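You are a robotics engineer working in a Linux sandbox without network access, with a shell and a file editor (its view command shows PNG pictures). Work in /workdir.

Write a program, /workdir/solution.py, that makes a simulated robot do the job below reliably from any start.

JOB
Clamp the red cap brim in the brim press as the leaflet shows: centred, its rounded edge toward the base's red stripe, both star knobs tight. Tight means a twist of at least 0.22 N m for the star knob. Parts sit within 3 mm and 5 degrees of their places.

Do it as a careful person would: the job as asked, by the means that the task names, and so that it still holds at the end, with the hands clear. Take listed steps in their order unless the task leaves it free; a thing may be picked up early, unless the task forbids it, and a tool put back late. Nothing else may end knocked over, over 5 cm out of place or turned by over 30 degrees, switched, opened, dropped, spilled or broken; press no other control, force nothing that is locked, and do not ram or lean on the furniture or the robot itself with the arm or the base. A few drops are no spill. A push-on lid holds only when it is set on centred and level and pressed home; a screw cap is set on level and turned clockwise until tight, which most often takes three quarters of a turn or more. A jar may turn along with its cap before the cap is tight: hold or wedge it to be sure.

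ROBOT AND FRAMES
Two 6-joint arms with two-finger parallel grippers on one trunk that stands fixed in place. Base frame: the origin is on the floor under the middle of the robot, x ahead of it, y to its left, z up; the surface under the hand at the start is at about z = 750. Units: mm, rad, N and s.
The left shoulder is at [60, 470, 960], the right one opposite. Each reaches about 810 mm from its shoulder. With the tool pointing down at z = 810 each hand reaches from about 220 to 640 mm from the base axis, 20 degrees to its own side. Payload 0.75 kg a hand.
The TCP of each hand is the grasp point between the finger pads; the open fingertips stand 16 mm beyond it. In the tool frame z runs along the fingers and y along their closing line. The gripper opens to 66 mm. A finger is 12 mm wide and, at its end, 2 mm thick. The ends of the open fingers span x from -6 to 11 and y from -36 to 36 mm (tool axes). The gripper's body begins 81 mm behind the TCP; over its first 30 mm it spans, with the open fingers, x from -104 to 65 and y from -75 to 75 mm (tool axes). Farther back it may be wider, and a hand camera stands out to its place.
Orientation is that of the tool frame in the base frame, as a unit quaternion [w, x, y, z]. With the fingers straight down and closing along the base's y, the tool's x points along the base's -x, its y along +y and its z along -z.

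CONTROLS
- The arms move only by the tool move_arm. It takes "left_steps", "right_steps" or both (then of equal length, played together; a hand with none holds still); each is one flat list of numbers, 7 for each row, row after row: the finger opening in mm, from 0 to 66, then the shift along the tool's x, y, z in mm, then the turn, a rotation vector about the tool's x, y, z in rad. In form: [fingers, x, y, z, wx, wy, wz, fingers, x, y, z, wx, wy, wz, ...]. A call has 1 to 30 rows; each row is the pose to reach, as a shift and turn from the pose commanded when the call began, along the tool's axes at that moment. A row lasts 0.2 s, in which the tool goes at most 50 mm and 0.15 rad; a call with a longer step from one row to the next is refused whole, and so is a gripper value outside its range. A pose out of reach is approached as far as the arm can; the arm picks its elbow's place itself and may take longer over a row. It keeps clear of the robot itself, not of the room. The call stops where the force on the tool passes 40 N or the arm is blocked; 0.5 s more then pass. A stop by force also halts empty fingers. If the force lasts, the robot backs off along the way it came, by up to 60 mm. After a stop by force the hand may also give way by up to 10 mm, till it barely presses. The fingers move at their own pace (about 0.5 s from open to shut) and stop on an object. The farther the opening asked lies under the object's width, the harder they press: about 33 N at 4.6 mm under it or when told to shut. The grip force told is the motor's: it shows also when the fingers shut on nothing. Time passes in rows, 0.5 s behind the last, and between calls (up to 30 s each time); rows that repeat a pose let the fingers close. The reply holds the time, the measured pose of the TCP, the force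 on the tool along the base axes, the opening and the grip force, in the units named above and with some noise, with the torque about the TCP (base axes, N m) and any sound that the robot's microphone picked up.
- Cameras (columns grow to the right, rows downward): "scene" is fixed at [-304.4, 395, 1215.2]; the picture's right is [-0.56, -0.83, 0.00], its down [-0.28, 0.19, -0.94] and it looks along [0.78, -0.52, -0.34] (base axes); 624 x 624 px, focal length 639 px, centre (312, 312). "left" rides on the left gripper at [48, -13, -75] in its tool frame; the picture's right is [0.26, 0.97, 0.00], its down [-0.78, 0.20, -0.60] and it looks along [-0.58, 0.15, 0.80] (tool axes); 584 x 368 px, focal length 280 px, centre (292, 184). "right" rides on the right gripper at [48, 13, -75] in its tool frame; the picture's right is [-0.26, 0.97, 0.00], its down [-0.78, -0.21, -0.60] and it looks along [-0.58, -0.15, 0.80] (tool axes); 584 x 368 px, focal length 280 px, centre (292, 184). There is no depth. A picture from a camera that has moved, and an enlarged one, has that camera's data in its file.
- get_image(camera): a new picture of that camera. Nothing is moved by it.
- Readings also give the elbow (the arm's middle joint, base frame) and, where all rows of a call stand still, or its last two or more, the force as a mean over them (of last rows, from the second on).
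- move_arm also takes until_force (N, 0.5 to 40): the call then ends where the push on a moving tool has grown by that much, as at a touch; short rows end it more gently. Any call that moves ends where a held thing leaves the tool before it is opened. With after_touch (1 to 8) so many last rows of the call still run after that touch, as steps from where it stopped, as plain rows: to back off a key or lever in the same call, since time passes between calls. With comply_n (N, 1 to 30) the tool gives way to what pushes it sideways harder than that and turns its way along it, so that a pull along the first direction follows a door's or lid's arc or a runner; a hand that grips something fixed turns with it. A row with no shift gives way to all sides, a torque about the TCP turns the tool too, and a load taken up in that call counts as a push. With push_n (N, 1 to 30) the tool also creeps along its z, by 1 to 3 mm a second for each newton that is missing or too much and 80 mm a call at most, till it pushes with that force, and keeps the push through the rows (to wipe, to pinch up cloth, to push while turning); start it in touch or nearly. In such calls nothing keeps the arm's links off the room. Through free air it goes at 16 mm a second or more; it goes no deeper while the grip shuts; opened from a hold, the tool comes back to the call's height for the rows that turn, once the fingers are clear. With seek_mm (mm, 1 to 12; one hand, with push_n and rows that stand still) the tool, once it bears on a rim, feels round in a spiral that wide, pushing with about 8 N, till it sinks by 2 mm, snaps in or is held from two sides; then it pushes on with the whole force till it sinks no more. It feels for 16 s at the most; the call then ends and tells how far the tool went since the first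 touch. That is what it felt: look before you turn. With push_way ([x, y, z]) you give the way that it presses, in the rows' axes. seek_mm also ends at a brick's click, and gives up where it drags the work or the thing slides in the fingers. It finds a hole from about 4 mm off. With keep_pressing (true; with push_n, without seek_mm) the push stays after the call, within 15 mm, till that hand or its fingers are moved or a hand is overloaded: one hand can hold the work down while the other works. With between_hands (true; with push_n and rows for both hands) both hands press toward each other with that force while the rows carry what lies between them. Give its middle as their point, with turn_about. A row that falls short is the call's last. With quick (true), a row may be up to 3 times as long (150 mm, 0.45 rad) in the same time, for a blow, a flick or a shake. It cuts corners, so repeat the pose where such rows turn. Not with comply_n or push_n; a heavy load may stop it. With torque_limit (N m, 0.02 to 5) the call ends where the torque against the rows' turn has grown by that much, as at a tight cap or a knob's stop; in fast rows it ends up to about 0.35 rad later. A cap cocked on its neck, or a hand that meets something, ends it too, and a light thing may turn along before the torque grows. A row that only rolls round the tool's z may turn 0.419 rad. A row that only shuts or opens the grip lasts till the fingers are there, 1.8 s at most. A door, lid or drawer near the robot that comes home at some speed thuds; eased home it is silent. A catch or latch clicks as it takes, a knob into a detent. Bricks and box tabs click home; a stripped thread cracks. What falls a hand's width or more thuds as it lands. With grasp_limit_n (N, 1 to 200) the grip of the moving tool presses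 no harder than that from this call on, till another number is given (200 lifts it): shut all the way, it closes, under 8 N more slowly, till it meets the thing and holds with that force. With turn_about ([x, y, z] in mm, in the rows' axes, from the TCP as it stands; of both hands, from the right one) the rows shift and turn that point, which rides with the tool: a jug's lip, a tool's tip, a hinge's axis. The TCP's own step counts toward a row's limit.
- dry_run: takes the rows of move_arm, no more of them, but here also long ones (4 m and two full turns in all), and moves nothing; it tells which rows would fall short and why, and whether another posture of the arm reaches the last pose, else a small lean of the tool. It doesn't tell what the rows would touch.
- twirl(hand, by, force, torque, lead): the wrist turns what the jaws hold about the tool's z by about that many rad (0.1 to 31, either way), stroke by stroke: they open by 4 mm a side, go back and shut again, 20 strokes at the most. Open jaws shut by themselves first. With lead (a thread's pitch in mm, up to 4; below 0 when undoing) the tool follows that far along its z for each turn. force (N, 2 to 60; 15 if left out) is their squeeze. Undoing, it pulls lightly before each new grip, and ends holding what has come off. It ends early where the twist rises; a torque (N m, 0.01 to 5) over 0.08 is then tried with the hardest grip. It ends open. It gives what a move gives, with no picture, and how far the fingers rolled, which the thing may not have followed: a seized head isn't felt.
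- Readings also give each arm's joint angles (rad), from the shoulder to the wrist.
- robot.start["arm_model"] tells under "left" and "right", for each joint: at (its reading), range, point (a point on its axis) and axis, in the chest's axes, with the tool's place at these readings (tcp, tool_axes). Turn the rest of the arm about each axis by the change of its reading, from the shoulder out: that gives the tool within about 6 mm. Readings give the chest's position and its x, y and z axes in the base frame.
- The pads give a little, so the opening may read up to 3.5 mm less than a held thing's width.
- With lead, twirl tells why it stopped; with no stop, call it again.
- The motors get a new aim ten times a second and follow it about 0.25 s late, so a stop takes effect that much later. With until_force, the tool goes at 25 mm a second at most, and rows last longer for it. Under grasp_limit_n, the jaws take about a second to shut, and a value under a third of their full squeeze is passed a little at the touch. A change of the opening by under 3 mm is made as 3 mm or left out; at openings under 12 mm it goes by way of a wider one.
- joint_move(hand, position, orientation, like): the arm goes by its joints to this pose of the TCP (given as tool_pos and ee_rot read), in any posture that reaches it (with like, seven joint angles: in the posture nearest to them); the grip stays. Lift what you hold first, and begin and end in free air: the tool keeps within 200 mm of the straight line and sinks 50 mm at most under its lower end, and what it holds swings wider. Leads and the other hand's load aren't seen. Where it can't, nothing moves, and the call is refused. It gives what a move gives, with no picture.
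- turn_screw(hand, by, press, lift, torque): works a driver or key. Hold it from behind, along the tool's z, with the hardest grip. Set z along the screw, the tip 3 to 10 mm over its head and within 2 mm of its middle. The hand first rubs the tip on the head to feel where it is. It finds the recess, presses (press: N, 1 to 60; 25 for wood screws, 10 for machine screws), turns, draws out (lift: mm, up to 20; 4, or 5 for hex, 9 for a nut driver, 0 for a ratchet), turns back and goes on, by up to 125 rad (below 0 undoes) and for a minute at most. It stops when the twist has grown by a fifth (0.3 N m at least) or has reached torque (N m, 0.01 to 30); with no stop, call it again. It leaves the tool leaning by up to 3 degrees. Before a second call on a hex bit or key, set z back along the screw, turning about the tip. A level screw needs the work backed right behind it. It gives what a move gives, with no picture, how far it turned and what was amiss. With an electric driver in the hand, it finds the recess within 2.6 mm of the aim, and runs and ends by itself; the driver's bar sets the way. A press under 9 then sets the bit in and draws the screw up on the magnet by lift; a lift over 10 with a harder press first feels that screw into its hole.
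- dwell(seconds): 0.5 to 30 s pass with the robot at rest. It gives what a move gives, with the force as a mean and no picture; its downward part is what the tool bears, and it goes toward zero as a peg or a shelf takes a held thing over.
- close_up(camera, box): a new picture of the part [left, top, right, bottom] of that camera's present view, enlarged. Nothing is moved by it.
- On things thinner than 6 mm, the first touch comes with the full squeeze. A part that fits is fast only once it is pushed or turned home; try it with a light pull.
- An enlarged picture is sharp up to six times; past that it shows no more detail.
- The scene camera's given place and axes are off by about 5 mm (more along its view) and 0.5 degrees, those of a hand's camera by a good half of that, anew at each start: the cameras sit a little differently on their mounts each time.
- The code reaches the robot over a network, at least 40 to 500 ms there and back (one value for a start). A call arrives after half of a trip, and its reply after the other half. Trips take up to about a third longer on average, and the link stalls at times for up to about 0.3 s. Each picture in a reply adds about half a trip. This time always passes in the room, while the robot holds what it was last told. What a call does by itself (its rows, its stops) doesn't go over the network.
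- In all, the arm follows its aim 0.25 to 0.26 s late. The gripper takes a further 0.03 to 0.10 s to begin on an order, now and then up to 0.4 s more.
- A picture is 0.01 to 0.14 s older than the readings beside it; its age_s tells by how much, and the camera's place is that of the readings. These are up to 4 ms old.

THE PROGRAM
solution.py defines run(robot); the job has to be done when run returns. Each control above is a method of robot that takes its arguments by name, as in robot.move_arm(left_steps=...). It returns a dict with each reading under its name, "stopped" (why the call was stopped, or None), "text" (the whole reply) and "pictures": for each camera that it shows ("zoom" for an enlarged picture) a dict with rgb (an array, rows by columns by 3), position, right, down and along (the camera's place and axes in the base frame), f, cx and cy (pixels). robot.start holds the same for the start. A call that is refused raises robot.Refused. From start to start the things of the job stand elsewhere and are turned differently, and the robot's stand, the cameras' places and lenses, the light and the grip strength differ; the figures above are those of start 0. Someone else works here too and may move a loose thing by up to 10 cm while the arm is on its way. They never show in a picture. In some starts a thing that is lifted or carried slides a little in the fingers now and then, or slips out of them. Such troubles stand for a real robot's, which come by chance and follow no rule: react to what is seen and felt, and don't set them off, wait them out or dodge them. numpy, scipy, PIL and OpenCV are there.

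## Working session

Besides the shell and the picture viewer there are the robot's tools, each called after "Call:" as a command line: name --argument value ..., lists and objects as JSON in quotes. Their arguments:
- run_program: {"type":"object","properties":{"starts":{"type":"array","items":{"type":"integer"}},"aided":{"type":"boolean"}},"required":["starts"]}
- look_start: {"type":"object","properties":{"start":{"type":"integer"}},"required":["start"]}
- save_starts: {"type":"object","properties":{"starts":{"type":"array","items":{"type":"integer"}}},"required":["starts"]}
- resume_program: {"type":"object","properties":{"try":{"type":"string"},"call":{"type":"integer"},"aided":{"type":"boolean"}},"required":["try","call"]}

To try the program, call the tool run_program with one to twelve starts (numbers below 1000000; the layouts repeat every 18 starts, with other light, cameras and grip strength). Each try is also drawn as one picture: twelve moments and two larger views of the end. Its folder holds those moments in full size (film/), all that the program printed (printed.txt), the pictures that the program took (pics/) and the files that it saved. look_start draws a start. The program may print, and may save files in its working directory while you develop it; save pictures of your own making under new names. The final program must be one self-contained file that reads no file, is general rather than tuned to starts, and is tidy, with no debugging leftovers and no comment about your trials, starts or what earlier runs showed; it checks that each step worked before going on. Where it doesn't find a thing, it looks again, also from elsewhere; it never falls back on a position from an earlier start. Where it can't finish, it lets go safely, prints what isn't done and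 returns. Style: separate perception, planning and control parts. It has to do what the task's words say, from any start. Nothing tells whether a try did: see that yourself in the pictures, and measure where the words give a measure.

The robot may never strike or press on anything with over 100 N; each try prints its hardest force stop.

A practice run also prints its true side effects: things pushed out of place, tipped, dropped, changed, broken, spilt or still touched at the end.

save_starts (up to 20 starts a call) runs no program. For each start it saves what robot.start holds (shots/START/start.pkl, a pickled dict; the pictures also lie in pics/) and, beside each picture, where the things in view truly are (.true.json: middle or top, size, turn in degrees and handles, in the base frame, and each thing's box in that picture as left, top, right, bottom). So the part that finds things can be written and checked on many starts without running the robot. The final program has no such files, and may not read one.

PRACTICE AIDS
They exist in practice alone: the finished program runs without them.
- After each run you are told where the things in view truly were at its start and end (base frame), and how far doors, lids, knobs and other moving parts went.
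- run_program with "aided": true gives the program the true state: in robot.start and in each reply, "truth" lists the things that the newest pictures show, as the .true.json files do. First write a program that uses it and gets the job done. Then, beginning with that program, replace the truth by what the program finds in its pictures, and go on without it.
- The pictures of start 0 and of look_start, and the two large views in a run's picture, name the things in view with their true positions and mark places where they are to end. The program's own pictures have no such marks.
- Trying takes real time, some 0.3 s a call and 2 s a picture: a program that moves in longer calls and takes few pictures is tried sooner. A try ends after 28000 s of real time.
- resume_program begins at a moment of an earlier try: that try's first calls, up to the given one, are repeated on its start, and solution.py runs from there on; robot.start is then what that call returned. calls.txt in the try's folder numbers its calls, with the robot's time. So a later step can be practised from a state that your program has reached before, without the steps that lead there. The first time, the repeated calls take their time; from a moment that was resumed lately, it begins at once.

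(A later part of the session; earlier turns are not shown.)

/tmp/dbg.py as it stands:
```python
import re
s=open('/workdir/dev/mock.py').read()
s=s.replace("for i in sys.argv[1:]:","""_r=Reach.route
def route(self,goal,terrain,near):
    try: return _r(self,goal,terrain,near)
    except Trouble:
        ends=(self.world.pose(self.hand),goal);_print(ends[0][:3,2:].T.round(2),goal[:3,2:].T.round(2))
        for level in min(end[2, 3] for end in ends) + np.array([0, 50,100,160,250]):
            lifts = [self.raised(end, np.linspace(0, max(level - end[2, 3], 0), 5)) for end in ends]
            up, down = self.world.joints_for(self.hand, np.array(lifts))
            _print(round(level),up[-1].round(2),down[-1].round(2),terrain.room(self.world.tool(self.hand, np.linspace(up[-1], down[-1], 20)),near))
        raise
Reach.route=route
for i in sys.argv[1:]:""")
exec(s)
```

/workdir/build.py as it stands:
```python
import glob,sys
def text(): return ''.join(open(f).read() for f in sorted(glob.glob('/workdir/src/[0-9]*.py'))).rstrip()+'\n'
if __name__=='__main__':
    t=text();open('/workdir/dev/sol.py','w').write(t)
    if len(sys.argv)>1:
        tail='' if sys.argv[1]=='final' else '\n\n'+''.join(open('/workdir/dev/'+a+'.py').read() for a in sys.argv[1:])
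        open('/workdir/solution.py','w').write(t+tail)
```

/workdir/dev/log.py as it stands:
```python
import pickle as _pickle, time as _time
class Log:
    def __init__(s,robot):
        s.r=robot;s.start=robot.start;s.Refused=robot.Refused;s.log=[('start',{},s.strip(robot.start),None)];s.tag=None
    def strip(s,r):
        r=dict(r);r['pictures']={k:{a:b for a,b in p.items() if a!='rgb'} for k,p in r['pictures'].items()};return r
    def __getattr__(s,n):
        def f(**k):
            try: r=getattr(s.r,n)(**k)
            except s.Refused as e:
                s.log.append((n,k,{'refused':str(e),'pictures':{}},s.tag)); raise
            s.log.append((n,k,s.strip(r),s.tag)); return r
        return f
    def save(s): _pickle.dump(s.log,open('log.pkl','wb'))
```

```bash
cd /workdir; cat src/60_control.py; cat src/25_kinds.py
```

```text
# ======================================================================================
# Control
# ======================================================================================

class Link:
    """The robot; passes each new reading on to the world's estimate."""

    def __init__(self, robot, world):
        self.robot, self.world, self.reply = robot, world, robot.start

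    def call(self, name, **arguments):
        try:
            reply = getattr(self.robot, name)(**arguments)
        except self.robot.Refused as refusal:
            raise Trouble(f"{name} was refused: {refusal}") from refusal
        if "left_opening" in reply:
            self.reply = reply
            self.world.follow({hand: arm.read(reply) for hand, arm in self.world.arms.items()})
        return reply


class Arm:
    """One arm. Its soft joints trail their commands, so each command leads by the expected lag.

    The lag has a part from the arm's weight and a part from friction, which opposes the motion.
    """

    SAG = np.array([0, 0.023, 0.011, 0.004, 0.005, 0])
    FRICTION = np.array([0.0047, 0.005, 0.004, 0.002, 0.002, 0.005])
    FRICTION_BY_LOAD = np.array([0, 0.009, 0.003, 0, 0, 0])
    SMALLEST_STEP = np.array([0.0003, 0.001, 0.002, 0.001, 0.0005, 0.001])
    GIVE = np.array([0, 5.5, 6, 20, 20, 0]) * 1e-6   # rad for each N mm of a load

    def __init__(self, link, hand):
        self.link, self.world, self.hand = link, link.world, hand
        self.model = self.world.arms[hand]
        self.aim, self.in_step = None, False   # the commanded joint angles; whether they are known exactly
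        self.opening, self.squeeze = WIDE_OPEN, 200

    @property
    def q(self):
        return self.world.last_joints[self.hand]

    @property
    def tool(self):
        return self.world.pose(self.hand)

    def reading(self, name):
        return self.link.reply[f"{self.hand}_{name}"]

    @property
    def held(self):
        return next((thing for thing in self.world.things if thing.parent == self.hand), None)

    @property
    def twist(self):
        """The torque against a clockwise turn of the tool, with the last joint's friction."""
        return -self.model.tool(self.q)[:3, 2] @ self.reading("wrist_torque")

    def lag(self, q, way):
        loads = self.model.loads(q)
        lag = way * (self.FRICTION + self.FRICTION_BY_LOAD * np.abs(loads)) - self.SAG * loads
        if self.held:
            screws = self.model.screws(np.atleast_2d(q)[-1])
            levers = screws[2] + np.cross(screws[3:].T, self.model.tool(np.atleast_2d(q)[-1])[:3, 3])[:, 2]
            lag = lag + self.GIVE * levers * self.held.kind.grip.weight
        return lag

    def jump(self, q):
        """Go by the robot's own joint move, after which the commanded pose is known exactly."""
        T = self.model.tool(q)
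        self.link.call("joint_move", hand=self.hand, position=T[:3, 3].tolist(),
                       orientation=np.roll(Rotation.from_matrix(T[:3, :3]).as_quat(), 1).tolist(),
                       like=self.model.as_read(q).tolist())
        self.aim, self.in_step = q, True

    def send(self, commands, **options):
        """Play commanded joint angles, one set a row."""
        for part in np.array_split(commands, -(-len(commands) // 30)):
            rows = offset(self.model.tool(self.aim), self.model.tool(part))
            steps = np.c_[np.full(len(rows), self.opening), rows].ravel().tolist()
            reply = self.link.call("move_arm", **{self.hand + "_steps": steps}, grasp_limit_n=self.squeeze, **options)
            self.aim = part[-1]
            if reply["stopped"]:
                self.lose_step()
                raise Stopped(f"the {self.hand} arm was stopped: {reply['stopped']}")

    def paced(self, commands, speed):
        """Rows along a dense path of commands, easing in and out, at up to `speed` mm a row."""
        tools = self.model.tool(commands)
        steps = offset(tools[:-1], tools[1:])
        rows = np.maximum(norm(steps[:, :3]) / speed, norm(steps[:, 3:]) / min(0.006 * speed, 0.14))
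        rows = np.r_[0, np.cumsum(rows + 1e-9)]
        count = np.arange(int(rows[-1]) + 3)
        ramp = np.cumsum(np.minimum(np.minimum(count, count[::-1]) + 0.5, 1.5))
        return np.transpose([np.interp(ramp / ramp[-1] * rows[-1], rows, joint) for joint in commands.T])

    def follow(self, path, speed=40.0):
        """Move through these joint readings, straight in the joints between them."""
        corners = np.vstack([self.q, path])
        commands, way, lag = [self.aim[None]], np.zeros(6), self.aim - self.q
        for start, end in zip(corners, corners[1:]):
            way = np.where(np.abs(end - start) > self.SMALLEST_STEP, np.sign(end - start), way)
            dense = np.linspace(start, end, 2 + int(np.abs(end - start).max() / 0.02))
            commands.append(dense + np.where(way != 0, self.lag(dense, way), lag))
        self.send(self.paced(np.vstack(commands), speed))

    def lose_step(self):
        self.aim, self.in_step = self.q, False

    def relax(self):
        """Stop pulling or pressing on what the tool touches."""
        self.send(self.paced(np.linspace(self.aim, self.q + self.lag(self.q, 0), 9), 20))

    def float_through(self, path, **options):
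        """Go through these joint readings, one a row, with a lead for the arm's weight alone."""
        self.send(path + self.lag(path, 0), **options)

    def open(self, opening):
        self.opening = opening
        self.send(self.aim[None])

    def shut(self, force):
        self.opening, self.squeeze = 0.0, force
        self.send(np.tile(self.aim, (3, 1)))

    def roll(self, angle, step):
        """Turn the last joint alone, by about `step` a row."""
        angles = np.linspace(0, angle, 2 + int(abs(angle) / step))[1:]
        self.send(self.aim + np.outer(angles, np.eye(6)[5]))

WHOLE, HALF, QUARTER = 2 * np.pi, np.pi, np.pi / 2
WIDE_OPEN = 66.0


@dataclass(eq=False)
class Grip:
    """How a kind of thing is held: across its y, at a station on its z, the tool tilted about its y."""
    width: float
    opening: float                       # of the fingers on their way to it
    force: float
    station: float
    depths: dict                         # how far beyond the TCP the station may lie: what that costs
    most_tilt: int                       # degrees
    spins: int                           # the turns about its z that make no difference
    reversible: bool = False             # upside down makes no difference either
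    weight: float = 0.0
    bother: float = 3.0                  # what it costs to put it down and take it up again

    @cached_property
    def holds(self):
        """The tool's poses in the thing's axes, and the cost of each."""
        tilts = np.radians(np.arange(-self.most_tilt, self.most_tilt + 1, 7.5))
        yaw, tilt, depth = (a.ravel() for a in np.meshgrid((0, HALF)[:1 + self.spins % 2], tilts, list(self.depths)))
        poses = shift(z=self.station) @ tool_down(yaw, tilt) @ shift(-3.0 * (depth > 8), 0, -depth)
        return poses, np.array([self.depths[value] for value in depth])


def everywhere(points):
    return np.ones(len(points), bool)


@dataclass(eq=False)
class Kind:
    """What is known of a kind of thing before it is seen."""
    name: str
    mesh: Mesh
    coats: tuple                         # (materials, the points of the surface that show them)
    rests: tuple = ((0.0, WHOLE),)       # (roll about x, the turn after which it looks the same)
    lifts: tuple = (0.0,)                # heights above a board at which holders offer it
    round: bool = False                  # turns freely about its own z
    plain: object = everywhere           # tells where the mesh's edges show plainly in pictures
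    leans: bool = False                  # may lie aslant over the edge of a board
    holders: tuple = ()                  # (half x, half y, top, x, y) of the posts that stand on it
    sure_score: float = 0.66             # with which a candidate is believed at once
    grip: Grip = None

    @cached_property
    def colours(self):
        return tuple(name for colours, _ in self.coats for name in colours)

    @property
    def small(self):
        return self.mesh.radius < 50

    @cached_property
    def surface(self):
        return self.mesh.scatter(400)

    @cached_property
    def cloud(self):
        """Points about 2 mm apart on the thing and its holders."""
        meshes = [self.mesh] + [Mesh(block(a, b, 0, top, x, y)) for a, b, top, x, y in self.holders]
        return np.vstack([mesh.scatter(int(mesh.areas.sum() / 3))[0] for mesh in meshes])

    @cached_property
    def twins(self):
        """The motions after which the thing is as good as before."""
        spins = turn_z(np.arange(self.grip.spins) * WHOLE / self.grip.spins)
        flip = shift(z=2 * self.mesh.middle[2]) @ turn_x(HALF)
        return np.vstack([spins, flip @ spins]) if self.grip.reversible else spins

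    def middle_at(self, T):
        return carry(T, self.mesh.middle[None])[..., 0, :]

    def resting(self, roll, yaw, x, y, floor):
        """The pose with the middle over (x, y) and the lowest point at the height `floor`."""
        rolled = turn_x(roll) @ shift(*-self.mesh.middle)
        return shift(x, y, floor - carry(rolled, self.mesh.vertices)[:, 2].min()) @ turn_z(yaw) @ rolled


def all_over(*colours):
    return ((colours, everywhere),)


def plain_on_base(points):
    """The stripe outshines the plate's edge beside it, and the rails' tops outshine their feet."""
    x, y, z = points.T
    return (y > -41) & ((np.abs(x) > 90) | (np.abs(y) > 30) | (z > PLATE_TOP + 4))


BASE = Kind("press base", base_mesh(),
            ((("steel", "black"), lambda p: (p[:, 1] > -30) & (p[:, 2] < PLATE_TOP + 0.05)),
             (("stripe",), lambda p: (np.abs(p[:, 1] + 36) < 3) & (p[:, 2] > PLATE_TOP + 0.05))),
            plain=plain_on_base, sure_score=0.5)
BRIM_BOARD = Kind("brim board", Mesh(block(130, 85, 0, BOARD_TOP)), all_over("board", "mould", "brim"),
                  ((0, HALF),), holders=((18, 45, 50, 55, 0),))
CLAMP_BOARD = Kind("clamp board", Mesh(block(145, 85, 0, BOARD_TOP)), all_over("board", "mould"), ((0, HALF),),
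                   holders=tuple((3, 3, 23, x, y) for x in (-20, 70) for y in (5, 60)))
LEAFLET = Kind("leaflet", Mesh(stack((0, -210, 210, -96, -94), (265, -210, 210, 37, 39))), all_over("white"))
LOWER = Kind("lower mould", lower_mould_mesh(), all_over("mould"), ((0, HALF), (QUARTER, WHOLE)), leans=True,
             grip=Grip(46, WIDE_OPEN, 200, 34, {0: 0}, 45, 2, weight=1.6, bother=5))
UPPER = Kind("upper mould", upper_mould_mesh(), all_over("mould"), ((0, HALF), (QUARTER, WHOLE), (HALF, HALF)),
             plain=lambda p: (np.abs(p[:, 0]) > 77) | (np.abs(p[:, 2] - BAR_BOTTOM) > 0.6),
             leans=True, grip=Grip(40, 60, 200, 36, {9: 0}, 37.5, 2, weight=1.2, bother=9))
BRIM = Kind("brim", brim_mesh(), all_over("brim"), ((0, WHOLE), (HALF, WHOLE)), lifts=(0, 11), leans=True,
            grip=Grip(58, WIDE_OPEN, 5, 36.5, {9: 0}, 45, 1, bother=7))
SLEEVE = Kind("sleeve", Mesh(hollow=[tube(10, 4.4, SLEEVE_LENGTH, 0.5, 1)]), all_over("white", "zinc"),
              ((0, 0), (QUARTER, HALF)), round=True, grip=Grip(20, 40, 200, 44, {5: 0, 11: 0.5}, 135, 24, True))
WASHER = Kind("washer", Mesh(hollow=[tube(12, 4.35, WASHER_THICKNESS, 0.5, 0.5)]), all_over("white", "zinc"),
              ((0, 0), (0.55, WHOLE)), lifts=(0, 10), round=True, leans=True,
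              grip=Grip(24, 42, 200, 1.5, {12: 0, 15: 2}, 45, 24, True, bother=7))
KNOB = Kind("star knob", knob_mesh(),
            ((("black", "steel"), lambda p: p[:, 2] > 9.6), (("brass",), lambda p: p[:, 2] < 9.4)),
            ((0, WHOLE / 6), (1.0, WHOLE), (QUARTER, WHOLE), (HALF, WHOLE / 6)),
            grip=Grip(35, 56, 200, 18, {6: 0, 11: 0.7, 15: 2}, 180, 24, bother=2))
FINGERS = {side: Kind("finger", finger_mesh(side, FINGER_TIP), all_over("black"), plain=lambda p: p[:, 2] > -28)
           for side in (1, -1)}
FINGER_HULLS = {side: finger_mesh(side, FINGER_TIP + FINGER_ROOT, 0.7) for side in (1, -1)}
STAND = Mesh(block(300, 650, STAND_TOP - 40, STAND_TOP, x=STAND_FRONT - 310))
GRIPPER_BODY = Mesh(stack((-81, -104, 65, -75, 75), (-200, -60, 40, -75, 75)))
```

```bash
cd /workdir/dev; time OMP_NUM_THREADS=1 timeout 500 python mock.py 0 2 2>&1 | grep -v "^   " | tail -20
```

```text
0 Dr lowL14 briL14 sleR0 sleR0 uppR0 wasR0 wasR0 knoR0 T0.3 knoR0 T0.3 | 115 calls 63 pics 261s cpu 10s
2 Dl Dl lowL7 briL0 sleR22 sleR0 uppR0 wasR22 wasR0 knoR0* knoL0 T0.2 knoR0 T0.3 | 136 calls 70 pics 308s cpu 15s
real	0m26.117s
user	0m24.646s
sys	0m1.322s
```

```bash
cd /workdir/dev; cat all.sh; time ./all.sh mock.py 200 2>&1 | grep -v "^   " | tail -30; cd ..; python build.py log x_job; cat dev/resume.txt
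```

```text
#!/bin/bash
export OMP_NUM_THREADS=1; cd /workdir/dev; (python $1 0 1 2 3 4 5 6 7 8 > o1.txt 2>&1 &  python $1 9 10 11 12 13 14 15 16 17 > o2.txt 2>&1; wait); cat o1.txt o2.txt | grep -v "twist rose" | cut -c1-${2:-330} | head -40
0 Dr lowL14 briL14 sleR0 sleR0 uppR0 wasR0 wasR0 knoR0 T0.3 knoR0 T0.3 | 115 calls 63 pics 261s cpu 10s
1 Dr Dr lowL7 briL15 sleR7 sleR52 uppR0 wasR0 wasR0 knoR0 T0.3 knoR0 T0.3 | 124 calls 65 pics 270s cpu 12s
2 Dl Dl lowL7 briL0 sleR22 sleR0 uppR0 wasR22 wasR0 knoR0* knoL0 T0.2 knoR0 T0.3 | 136 calls 70 pics 308s cpu 15s
3 Dl Dl Dl lowL0 briL0 sleR7 sleL30 uppR22 wasR0 wasL15 knoR0 T0.3 knoR32* knoL29* knoL0 T0.2 | 160 calls 77 pics 374s cpu 19s
4 incomplete
5 Dl Dl Dl lowL0 briL0 sleR0 sleR0 uppR0 wasR0 wasR0 knoR0 T0.1 knoR0 T0.3 | 131 calls 67 pics 277s cpu 14s
6 Dr lowL7 briL7 sleR0 sleR0 uppR0 wasR0 wasR0 knoR0 T0.2 knoR45* knoR0 T0.1 | 125 calls 68 pics 272s cpu 13s
7 Dr Dl Dl lowL0 briL0 sleR0 sleR29 uppR7 wasR0 wasR22 knoR0 T0.2 knoR52* knoL2* knoL22* knoL0 T0.2 | 165 calls 82 pics 381s cpu 24s
8 Dr Dr Dr lowL7 briL14 sleR7 sleR45 uppR0 wasR0 wasR0 knoR0 T0.3 knoR45* knoR10* knoR22* knoR0 T0.2 | 159 calls 82 pics 362s cpu 26s
9 incomplete
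10 Dl Dl Dl lowL0 briL0 sleR0 sleR52* sleL15 uppR15 wasR0 wasL29 knoR0 T0.1 knoR22* knoL0 T0.2 | 157 calls 77 pics 356s cpu 18s
11 Dl lowL14 briL0 sleR29* sleL0 sleR29 uppR22 wasL45 wasR0 knoR44* knoL44* knoL0 T0.3 knoR0 T0.2 | 150 calls 78 pics 356s cpu 22s
12 Dl Dl lowL0 briL0 sleR0 sleR22 uppR0 wasR0 wasR22 knoR0 T0.1 knoR7* knoL0 T0.4 | 135 calls 70 pics 303s cpu 17s
13 Dl lowL0 briL0 sleR0 sleR0 uppR0 wasR0 wasR0 knoR0 T0.1 knoR0 T0.3 | 115 calls 63 pics 252s cpu 10s
14 Dl Dl Dl Dl Dr lowL0 briL0 sleR14 sleR14 uppR0 wasR14 wasR7 knoR0* knoL0 T0.3 knoR52* knoR0 T0.4 | 170 calls 81 pics 373s cpu 18s
15 Dl Dl Dl Dl Dl lowL0 briL0 sleR22 sleR45 !no hand can bring the upper mould to its  !! Trouble('the upper mould would not go to its place') g fill attempt | 92 calls 42 pics 205s cpu 15s
16 Dl Dl lowL0 briL0 sleR0 sleR22 uppR0 wasR0 wasR14 knoR0 T0.2 knoR7* knoL0 T0.3 | 133 calls 70 pics 289s cpu 17s
17 lowL0 briL0 sleR0* sleL0 sleR0 uppR22 wasL29 wasR0 knoL0 T0.2 knoR0 T0.2 | 126 calls 66 pics 294s cpu 16s
/workdir/runs/021_start59/ck_241_fillupper.pkl
/workdir/runs/021_start60/ck_115_fillsleeve.pkl
/workdir/runs/021_start60/ck_206_fillwasher.pkl
real	2m14.654s
user	4m16.159s
sys	0m8.496s
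```

```bash
cd /workdir; cat src/40_eyes.py
```

```text
# ======================================================================================
# Perception: looking, tracking and finding
# ======================================================================================

WORK_AREA = ((STAND_FRONT, -520), (770, 560))
TABLE_GRID = Grid((0, -700), (1000, 760), 2)


def area_round(point, radius):
    return np.clip([point[:2] - radius, point[:2] + radius], *WORK_AREA)


class Eyes:
    """Takes pictures and keeps the world's estimate in step with them."""

    def __init__(self, link, world):
        self.link, self.world = link, world
        self.tables, self.fingers = {}, []
        self.known = np.zeros(TABLE_GRID.shape, bool)
        self.edge = STAND_FRONT   # where the table begins

    def look(self, camera):
        return self.view_of(camera, self.link.call("get_image", camera=camera)["pictures"][camera], self.link.reply)

    def view_of(self, camera, picture, reply):
        arms = self.world.arms
        joints = {hand: arms[hand].read(reply) for hand in HANDS}
        if camera in HANDS:
            exact = arms[camera].solve(camera_pose(picture) @ inv(self.world.mounts[camera]))
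            if np.abs(exact - joints[camera]).max() < 0.02:
                joints[camera] = exact
        view = View(camera, picture, joints, {hand: reply[hand + "_opening"] for hand in HANDS})
        self.prepare(view)
        return view

    def prepare(self, view):
        """Mask the camera's own fingers and set its white balance."""
        view.table = self.tables.get(view.camera, view.table)
        if view.camera in HANDS:
            back = inv(self.world.mount(view.camera))
            view.mask([(hull, back @ shift(y=side * view.openings[view.camera] / 2))
                       for side, hull in FINGER_HULLS.items()])

    def sight(self, view, without=None):
        """What may hide a thing in this view: the other things, the other grippers and the robot's stand."""
        world = self.world
        camera = world.camera(view)
        solids = [(thing.kind.mesh, world.pose(thing, view.joints))
                  for thing in world.things if thing is not without] + [(STAND, shift())]
        for hand in sorted(set(HANDS) - {view.camera}):
            tool = world.pose(hand, view.joints)
            solids += [(GRIPPER_BODY, tool)] + [(hull, tool @ shift(y=side * view.openings[hand] / 2))
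                                                for side, hull in FINGER_HULLS.items()]
        return Sight(view, camera, [(mesh, inv(camera) @ T) for mesh, T in solids])

    # ---- things whose place is about known

    def measure(self, view, thing, doubt=0.0):
        """Fit a thing where it is expected; doubt widens the search by so many times the slack."""
        world = self.world
        T, slope = world.relative(view, thing)
        if not view.may_show(thing.kind.mesh, T):
            return Fit(T)
        solids = self.sight(view, thing).solids if thing.slot else []
        spread = 1.5 * slope @ world.cov @ slope.T + doubt ** 2 * world.slack_in(slope) + world.SIGHTING_ERROR
        return fit(thing.kind, [Sight(view, np.eye(4), solids)], T, spread)

    def remeasure(self, view, thing, moved, found):
        """A fit that allows for `moved` having been pushed a little, if it is clearly the better one."""
        before = self.world.cov.copy()
        self.world.loosen(moved, spread_of(moved.kind, moved.local, 5, 0.2, 0.001, min(4 / moved.kind.mesh.radius, 0.3)))
        wider = self.measure(view, thing)
        if wider.points >= 20 and wider.match > max(found.match + 0.15, 0.7):
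            return wider
        self.world.cov = before
        return found

    def digest(self, view, focus=None, without=None):
        """Update all that a picture shows, the large things first. Gives the fit of each thing in view."""
        seen = {}
        for thing in sorted(self.world.things, key=lambda thing: (thing.kind is not BASE, -thing.kind.mesh.radius)):
            if thing is without or (found := self.measure(view, thing)).points < 20:
                continue
            press = thing if thing.kind is BASE else thing.parent
            if found.match < 0.6 and isinstance(press, Thing) and not thing.kind.small:
                found = self.remeasure(view, thing, press, found)
            if found.match < 0.8 and thing is focus:
                found = self.remeasure(view, thing, thing, found)
            if found.good:
                self.world.absorb(view, thing, found)
            seen[thing] = found
        return seen

    def finger_sightings(self, view):
        """The fingertips tell how the camera sits on its hand."""
        view.mask(())
        fingers = [Thing(kind, view.camera, shift(y=side * view.openings[view.camera] / 2))
                   for side, kind in FINGERS.items()]
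        return [(view, finger, self.measure(view, finger)) for finger in fingers]

    # ---- things whose place is not known

    def floors_under(self, points):
        """The heights of the table, the boards and the base's plate under these points."""
        heights = np.full(len(points), TABLE)
        for thing in self.world.things:
            if thing.kind in (BRIM_BOARD, CLAMP_BOARD, BASE):
                local = carry(inv(self.world.pose(thing)), points)
                over = (np.abs(local) < thing.kind.mesh.vertices.max(0))[:, :2].all(1)
                heights[over] = TABLE + (PLATE_TOP if thing.kind is BASE else BOARD_TOP)
        return np.unique(heights)

    def best_sights(self, sights, kind, T, count):
        """The sights that show most of a thing at pose T."""
        def shown(sight):
            points = carry(inv(sight.camera) @ T, kind.surface[0][::10])
            free = sight.view.is_free(sight.view.project(points)) & (points[:, 2] > 20)
            free[free] = ~hidden(points[free], sight.solids)
            return free.mean() ** 2 * sight.view.f / norm(points.mean(0))

        merits = np.array([shown(sight) for sight in sights])
        return [sights[i] for i in np.argsort(-merits)[:count] if merits[i] > 0.1 * merits.max()]

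    def coverage(self, views, points):
        """How many good pictures there are of each point."""
        return sum((view.shows(carry(inv(self.world.camera(view)), points), 250) for view in views),
                   np.zeros(len(points)))

    def open_table(self, points):
        """Which points lie over the table and clear of the leaflet, whose drawings look like the things."""
        clear = points[..., 0] > self.edge
        for leaflet in self.world.all(LEAFLET):
            local = carry(inv(self.world.pose(leaflet)), points)
            clear &= (np.abs(local[..., 0]) > 215) | (local[..., 1] < -102)
        return clear

    def restings(self, kind, roll, yaw, x, y):
        """The poses of a thing that lies like this, on each floor or holder that is there."""
        for floor in self.floors_under(carry(kind.resting(roll, yaw, x, y, TABLE), kind.surface[0])):
            for lift in kind.lifts if floor == TABLE + BOARD_TOP else (0,):
                yield kind.resting(roll, yaw, x, y, floor + lift)

    def hunches(self, kind, sights, area, count):
        """Resting poses where the colours suggest a thing of this kind, or where a holder would offer it."""
        grid = Grid(*area, 4 if kind.small else 6)
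        cells = np.dstack([grid.point(*np.indices(grid.shape)), np.full(grid.shape, TABLE)])
        volume = ColourVolume(sights, grid)
        proposals = volume.proposals(kind, 4 + count * (len(kind.rests) + 2), self.open_table(cells))
        for merit, *place in proposals:
            if merit > 0.4 * proposals[min(count, len(proposals)) - 1][0]:
                yield from self.restings(kind, *place)
        for mould in self.world.all(UPPER) if kind.small else ():
            top = self.world.pose(mould) @ shift(z=BAR_TOP)
            over = (np.abs(carry(inv(top), cells)[..., :2]) < (130, 20)).all(-1)
            for _, *place in volume.proposals(kind, 6, over, top[2, 3]) if over.any() else ():
                yield kind.resting(*place, top[2, 3])
        for board in self.world.all(CLAMP_BOARD) if kind is WASHER else ():
            for (*_, x, y), way in itertools.product(board.kind.holders, (1, -1)):
                yield self.world.pose(board) @ shift(way * x, way * y, BOARD_TOP + kind.lifts[-1])

    def variants(self, kind, T):
        """The other ways in which a thing could lie at or close by the place of pose T."""
        x, y, z = kind.middle_at(T)
        yield from T @ shift(np.array([-12, 12]))
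        for roll, period in kind.rests:
            for yaw in heading(T[:3, 0]) + np.arange(0, max(period - 0.01, 0.01), WHOLE / 12 if kind.small else HALF):
                if z < TABLE + 60:
                    yield from self.restings(kind, roll, yaw, x, y)
                else:
                    yield kind.resting(roll, yaw, x, y, carry(T, kind.mesh.vertices)[:, 2].min())

    def scored(self, kind, sights, guesses):
        """The fitted poses, each after its score for edges and colours."""
        for T in guesses:
            chosen = self.best_sights(sights, kind, T, 4)
            tilt = 0.13 if kind.leans else 0.03
            found = fit(kind, chosen, T, spread_of(kind, T, 4, 3, tilt, 0.08 + 2 / kind.mesh.radius))
            if found.points >= 20 and self.open_table(kind.middle_at(found.pose)[None])[0]:
                yield found.match * (0.3 + 0.7 * colour_match(kind, chosen, found.pose)), found.pose

    def distinct(self, kind, scored, without=None):
        """The scored poses, best first, that lie clear of one another and of known things."""
        rivals = [thing for thing in self.world.things if thing is not without
                  and (thing.kind is kind or (not thing.parent and thing.kind.small and kind.small))]
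        taken = [(point, 7 if thing.parent else 16) for thing in rivals
                 for point in carry(self.world.pose(thing), np.outer((0.3, 1, 1.7), thing.kind.mesh.middle))]
        out = []
        for score, T in sorted(scored, key=lambda entry: -entry[0]):
            if all(norm((kind.middle_at(T) - other)[:2]) > apart for other, apart in taken):
                out.append((score, T))
                taken.append((kind.middle_at(T), 16))
        return out

    def candidates(self, kind, views, area, count, without=None, guesses=()):
        """Scored poses of a kind in an area, best first; a doubtful one among the first few is tried all ways."""
        sights = [self.sight(view, without) for view in views]
        hunches = self.hunches(kind, sights, area, count + len(self.world.all(kind)))
        scored = list(self.scored(kind, sights, (*guesses, *hunches)))
        for score, T in self.distinct(kind, scored, without)[:count]:
            if score < kind.sure_score + 0.1:
                scored += self.scored(kind, sights, self.variants(kind, T))
        return self.distinct(kind, scored, without)

    # ---- the first look round

    def balance(self, views):
        """Each camera's white balance, from the colour of the table top."""
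        x, y = np.mgrid[250:600:6, -350:400:6].reshape(2, -1)
        points = np.c_[x, y, np.full(len(x), TABLE)]
        for camera in sorted({view.camera for view in views}):
            samples = []
            for view in (view for view in views if view.camera == camera):
                pixels = view.project(carry(inv(self.world.camera(view)), points))
                samples.append(hues(view.rgb).reshape(-1, 3)[view.index(pixels[view.is_free(pixels)])])
            self.tables[camera] = table_hues(np.vstack(samples))

    def find_boards(self, views):
        """The two largest patches of wood; the brim's board is the one with red over it."""
        sights = [self.sight(view) for view in views]
        volume = ColourVolume(sights, Grid(*WORK_AREA, 8))
        places = [np.array(place[3:]) for place in volume.proposals(BRIM_BOARD, 20)]
        places = places[:1] + [place for place in places if norm(place - places[0]) > 220][:1]
        if len(places) < 2:
            return False
        red = ndimage.uniform_filter(volume.layer(("brim",), 6), 25)
        places.sort(key=lambda place: -red[volume.grid.index(place)])
        for kind, place in zip((BRIM_BOARD, CLAMP_BOARD), places):
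            guesses = kind.resting(0, np.arange(8) * HALF / 8, *place, TABLE)
            chosen = self.best_sights(sights, kind, guesses[0], 3)
            merits = [sum(fit(kind, [sight], T, spread_of(kind, T, 20, 8, 0.03, 0.1)).match for sight in chosen)
                      for T in guesses]
            T = guesses[np.argmax(merits)]
            self.world.add(kind, T, spread_of(kind, T, 15, 0.2, 0.001, 0.12))
        return True

    def find_leaflet(self, views):
        """The large white sheet that faces the robot, with bare table before and beside it."""
        sights = [self.sight(view) for view in views]
        volume = ColourVolume(sights, Grid((400, -450), (1000, 500), 10))
        patches = (("white", [(x, z / 2 - 95, z) for x in range(-200, 201, 25) for z in (21, 70)]),
                   ("table", [(x, -115, 0) for x in range(-200, 201, 25)]),
                   ("table", [(x, y, 0) for x in (-235, 235) for y in (-80, -50)]))
        turns = shift(z=TABLE) @ turn_z(np.linspace(-0.6, 0.6, 19) - QUARTER)
        scores = np.array([np.prod([volume.mean((colour,), carry(turn, np.array(spots))) for colour, spots in patches], 0)
                           for turn in turns])
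        turn, i, j = np.unravel_index(scores.argmax(), scores.shape)
        T = shift(*volume.grid.point(i, j)) @ turns[turn]
        for size in (20, 8):
            T = fit(LEAFLET, sights, T, spread_of(LEAFLET, T, size, 0.2, 0.001, size / 200)).pose
        self.world.add(LEAFLET, T, spread_of(LEAFLET, T, 5, 0.2, 0.001, 0.03))

    def find_edge(self, views):
        """The table's near edge: the line along y on which the pictures agree in showing a step in tone."""
        nearest = min(carry(thing.local, thing.kind.mesh.vertices)[:, 0].min() for thing in self.world.things)
        grid = Grid((STAND_FRONT, -400), (max(nearest, STAND_FRONT) + 12, 400), 2)
        steps, seen = np.zeros((2,) + grid.shape)
        for sight in map(self.sight, views):
            free = sight.view.free * sight.view.uncovered(sight.solids)
            free = grid.sample(sight, cv2.erode(free, disc(4)).astype(np.float32), TABLE)
            tones = np.dstack([grid.sample(sight, tone, TABLE) for tone in cv2.split(sight.view.tones)])
            step = norm(cv2.blur(slopes(tones)[1], (9, 1))) / sight.view.faint
            steps += free * ndimage.maximum_filter1d(step ** 2 / (step ** 2 + 1), 3, 0)
            seen += free
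        profile = steps.sum(1) / (seen.sum(1) + 300)
        self.profile = profile
        if profile.max() > 0.45:
            self.edge = grid.point(profile.argmax(), 0)[0]

    def home(self, kind):
        """Where a kind of thing is first looked for: at its board, and the base between the boards."""
        brim, clamp = (self.world.all(board)[0].local[:3, 3] for board in (BRIM_BOARD, CLAMP_BOARD))
        return (brim + clamp) / 2 if kind is BASE else brim if kind in (LOWER, BRIM) else clamp

    def find(self, kinds, views, count):
        """Add up to so many things of each kind; where two claim one place, the likelier has it."""
        found = [(score, kind, T) for kind in kinds
                 for score, T in self.candidates(kind, views, area_round(self.home(kind), 270), count)]
        for score, kind, T in sorted(found, key=lambda entry: -entry[0]):
            if score > kind.sure_score and len(self.world.all(kind)) < count and self.distinct(kind, [(score, T)]):
                self.world.add(kind, *found_at(kind, T))

    def calibrate(self, views, doubt):
        """Fit all known things in all views, then solve for everything together."""
        sightings = self.fingers + [(view, thing, self.measure(view, thing, doubt))
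                                    for view in views for thing in self.world.things]
        self.world.adjust([entry for entry in sightings if entry[2].good], np.geomspace(doubt, 1, 5))
        return sightings

    def find_landmarks(self, views):
        """Set up the cameras and find the boards. Gives whether both were found."""
        self.fingers = []
        for hand in HANDS:
            self.fingers += max((self.finger_sightings(view) for view in views if view.camera == hand),
                                key=lambda sightings: sum(found.match for *_, found in sightings))
        self.world.adjust(self.fingers, (1, 1))
        for _ in range(2):
            for view in views:
                self.prepare(view)
            self.balance(views)
        return self.find_boards(views)

    def find_all(self, views):
        """Calibrate on the large things, then find the small ones."""
        for doubt in (8, 5):
            self.calibrate(views, doubt)
        for kinds in ((BASE, BRIM), (LOWER, UPPER)):
            self.find(kinds, views, 1)
            self.calibrate(views, 3)
        self.find_leaflet(views)
        self.find_edge(views)
        self.find((KNOB, SLEEVE, WASHER), views, 2)
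        self.calibrate(views, 2)
        self.turn_boards()
        self.chart(views)

    def turn_boards(self):
        """A board looks the same after half a turn; what it offers shows where its holders are."""
        for board_kind, kind in ((BRIM_BOARD, BRIM), (CLAMP_BOARD, WASHER)):
            for board in self.world.all(board_kind):
                holders = np.array(board_kind.holders)[:, 3:]
                places = np.reshape([(inv(board.local) @ thing.local)[:2, 3] for thing in self.world.all(kind)], (-1, 1, 2))
                if norm(places + holders).min(initial=99) < norm(places - holders).min(initial=99):
                    self.world.redefine(board, turn_z(HALF))

    def chart(self, views):
        """Mark as known the cells that show bare table, and those under and close to known things."""
        seen, bare = np.zeros((2,) + TABLE_GRID.shape)
        for view in views:
            sight = self.sight(view)
            free = view.free * view.uncovered(sight.solids)
            tint = (hues(view.rgb) - view.table) / (1.1, 0.06, 0.06)
            seen += TABLE_GRID.sample(sight, free.astype(np.float32), TABLE)
            bare += TABLE_GRID.sample(sight, (free * (norm(tint) < 1)).astype(np.float32), TABLE)
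        covered = np.zeros(TABLE_GRID.shape, np.uint8)
        for thing in self.world.things:
            covered[TABLE_GRID.index(carry(self.world.pose(thing), thing.kind.cloud))] = 1
        known = cv2.dilate(covered, disc(7)) | ((bare > 0.5 * seen) & (seen > 0.5))
        self.known |= cv2.morphologyEx(known, cv2.MORPH_CLOSE, disc(6)) > 0
        self.known[:TABLE_GRID.index(np.array([self.edge, 0]))[0]] = False


def found_at(kind, T):
    """The pose and covariance with which a thing that was just found enters the estimate."""
    if kind is BASE:
        T = kind.resting(0, heading(T[:3, 0]), *T[:2, 3], TABLE)
        return T, spread_of(kind, T, 4, 0.2, 0.001, 0.03)
    return T, spread_of(kind, T, 3, 3, 0.08 if kind.leans else 0.03, 0.05 + 1 / kind.mesh.radius)
```

```bash
cd /workdir; cat dev/x_job.py; cat dev/rep.py; free -m
```

```text
import os as _os, traceback as _tb, sys as _sys
_KINDS={k.name:k for k in (BASE,BRIM_BOARD,CLAMP_BOARD,LEAFLET,LOWER,UPPER,BRIM,SLEEVE,WASHER,KNOB)}
_trace=open('trace.txt','w');_R=[None];_T0=_time.time()
def tr(*a): print('[%d %.0fs]'%(len(_R[0].log)-1+_R[0].base,_R[0].clock()),*a,file=_trace,flush=True)
def _clock(s): return next((e[2]['clock'] for e in s.log[::-1] if 'clock' in e[2]),0)
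Log.clock=_clock;Log.base=0
_print=print
def print(*a,**k):
    if 'file' in k: return _print(*a,**k)
    tr('PRINT',*a)
    if not str(a[0]).startswith('  '): _print(str(len(_R[0].log)-1+_R[0].base),*[str(x)[:150] for x in a])
class _P(_pickle.Pickler):
    def persistent_id(s,o):
        if isinstance(o,Kind): return o.name if o.name in _KINDS else 'finger'
        if isinstance(o,Log): return 'robot'
        if isinstance(o,type) and globals().get(o.__name__) is o and o.__module__==Job.__module__: return 'cls:'+o.__name__
        if isinstance(o,View) and not getattr(o,'blank',False): return 'view'
class _U(_pickle.Unpickler):
    def persistent_load(s,i): return _R[0] if i=='robot' else globals()[i[4:]] if i[:4]=='cls:' else _KINDS.get(i)
def _ck(job,name):
    for v in job.worker.blanks.values(): v.blank=True;v.maps={}
    _P(open('ck_%d_%s.pkl'%(len(_R[0].log)-1+_R[0].base,name),'wb')).dump(job)
def _overlay(eyes,v):
    im=np.clip(v.rgb*1.3,0,255).astype('uint8')
    for t in eyes.world.things:
        T=eyes.world.pose(t,v.joints)
        if not v.may_show(t.kind.mesh,inv(eyes.world.camera(v))@T) or t.kind is LEAFLET: continue
        o=Outline(t.kind,T,eyes.sight(v,t),500);ok=v.is_free(o.pixels)
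        for (x,y),r in zip(o.pixels[ok]+.5,o.rim[ok]): im[int(y),int(x)]=(0,255,0) if r else (0,255,255)
    return im
_dig,_mea,_look=Eyes.digest,Eyes.measure,Eyes.look;_fits=[]
def _measure(s,v,t,*a,**k):
    f=_mea(s,v,t,*a,**k)
    if f.points>=20: _fits.append('%s%d'%(t.kind.name.split()[0][:4] if t.kind not in(BRIM_BOARD,CLAMP_BOARD) else 'B',100*f.match))
    return f
def _lk(s,c):
    v=_look(s,c);v.n=len(_R[0].log)-1+_R[0].base;return v
def _digest(s,v,*a,**k):
    _fits.clear();out=_dig(s,v,*a,**k);tr('see',v.camera,v.n,*_fits)
    im=_overlay(s,v);cv2.putText(im,str(v.n),(4,16),0,.55,(255,255,0));cv2.imwrite('obs_%d.jpg'%v.n,im[...,::-1],[1,93]);return out
Eyes.digest,Eyes.measure,Eyes.look=_digest,_measure,_lk
_cand=Eyes.candidates
def _candidates(s,k,v,a,n,*b,**kw):
    C=_cand(s,k,v,a,n,*b,**kw);tr('cand',k.name,*['%d@%s'%(100*c[0],k.middle_at(c[1]).round().astype(int).tolist()) for c in C[:n+1]]);return C
Eyes.candidates=_candidates
_fol=Arm.follow
def _follow(s,path,*a,**k):
    _fol(s,path,*a,**k);g=s.world.tool(s.hand,path[-1]);t=s.tool
    tr('  at',s.hand,t[:3,3].round(1),'miss',(t-g)[:3,3].round(1),'tilt %.0f'%np.degrees(np.arccos(-t[2,2])),'F',s.reading('ft_force'),'op',s.reading('opening'))
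Arm.follow=_follow
def _wrap(cls,n):
    f=getattr(cls,n)
    def g(s,*a,**k):
        tr(n.upper(),*[x.kind.name if isinstance(x,(Thing,Seat)) else x if isinstance(x,(str,float,int)) else np.round(x).tolist() if np.size(x)<4 else '' for x in a if not isinstance(x,Kind)])
        if cls is Job and n in('fill','place_base','finish'): _ck(s,n+(a[0].kind.name.split()[0] if a else ''))
        return f(s,*a,**k)
    setattr(cls,n,g)
for _c,_n in((Job,'fill place_base check_brim inspect'),(Worker,'take set_down let_go drag tighten refind'),(Arm,'')):
    for _m in _n.split():
        if hasattr(_c,_m): _wrap(_c,_m)
np.set_printoptions(suppress=True,linewidth=200)
def run(robot):
    robot=_R[0]=Log(robot)
    try:
        if 'scene' not in robot.start['pictures'] or robot.start.get('clock',0)>1:
            f=min(open('/workdir/dev/resume.txt').read().split(),key=lambda f:abs(_U(open(f,'rb')).load().worker.link.reply['clock']-robot.start['clock']));robot.base=int(f.split('ck_')[1].split('_')[0]);job=_U(open(f,'rb')).load();job.worker.link.reply=dict(job.worker.link.reply,**{k:v for k,v in robot.start.items() if k!='pictures'})
            Job.survey=lambda s:None
            if 'place_base' not in f: Job.place_base=lambda s:None
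        else: job=Job(robot)
        try: job.work()
        except Trouble as e: print('Giving up:',e)
        job.leave();print('undone',[s.kind.name for s in job.seats if not s.done])
    except Exception:
        t=_tb.format_exc();tr(t);_print(t[-130:])
    finally:
        tr('END real %.0f'%(_time.time()-_T0));robot.save()
"""python rep.py 020 : short report of each try of a batch"""
import sys,glob,re,pickle,numpy as np
for run in sorted(glob.glob('/workdir/runs/%s*'%sys.argv[1])):
    T=open(run+'/trace.txt').read().splitlines();ev=[]
    for l in T:
        m=re.match(r'\[(\d+) (\d+)s\] (.*)',l)
        if not m: ev.append(l.strip()[:70]) if 'Error' in l else None;continue
        n,t,x=m.groups();w=x.split()
        if w[0]=='TAKE': ev.append(w[2][:3].replace('sta','kno')+w[1][0].upper()+n)
        elif w[0]=='DRAG': ev.append('D')
        elif w[0]=='REFIND': ev.append('RF'+n)
        elif w[0]=='TIGHTEN': ev.append('T'+n)
        elif w[0]=='PRINT' and w[1] in('Trouble:','Giving','undone'): ev.append('<%s %s>'%(n,' '.join(w[2:]).replace('the ','')[:60]))
        elif w[0]=='END': ev.append('END %ss real%s'%(t,w[-1]))
    s=int(run.split('start')[1]);print(run.split('/')[-1],'L%d:'%(s%18),*ev)
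               total        used        free      shared  buff/cache   available
Mem:            3984         353        3554          13         305        3631
Swap:              0           0           0
```

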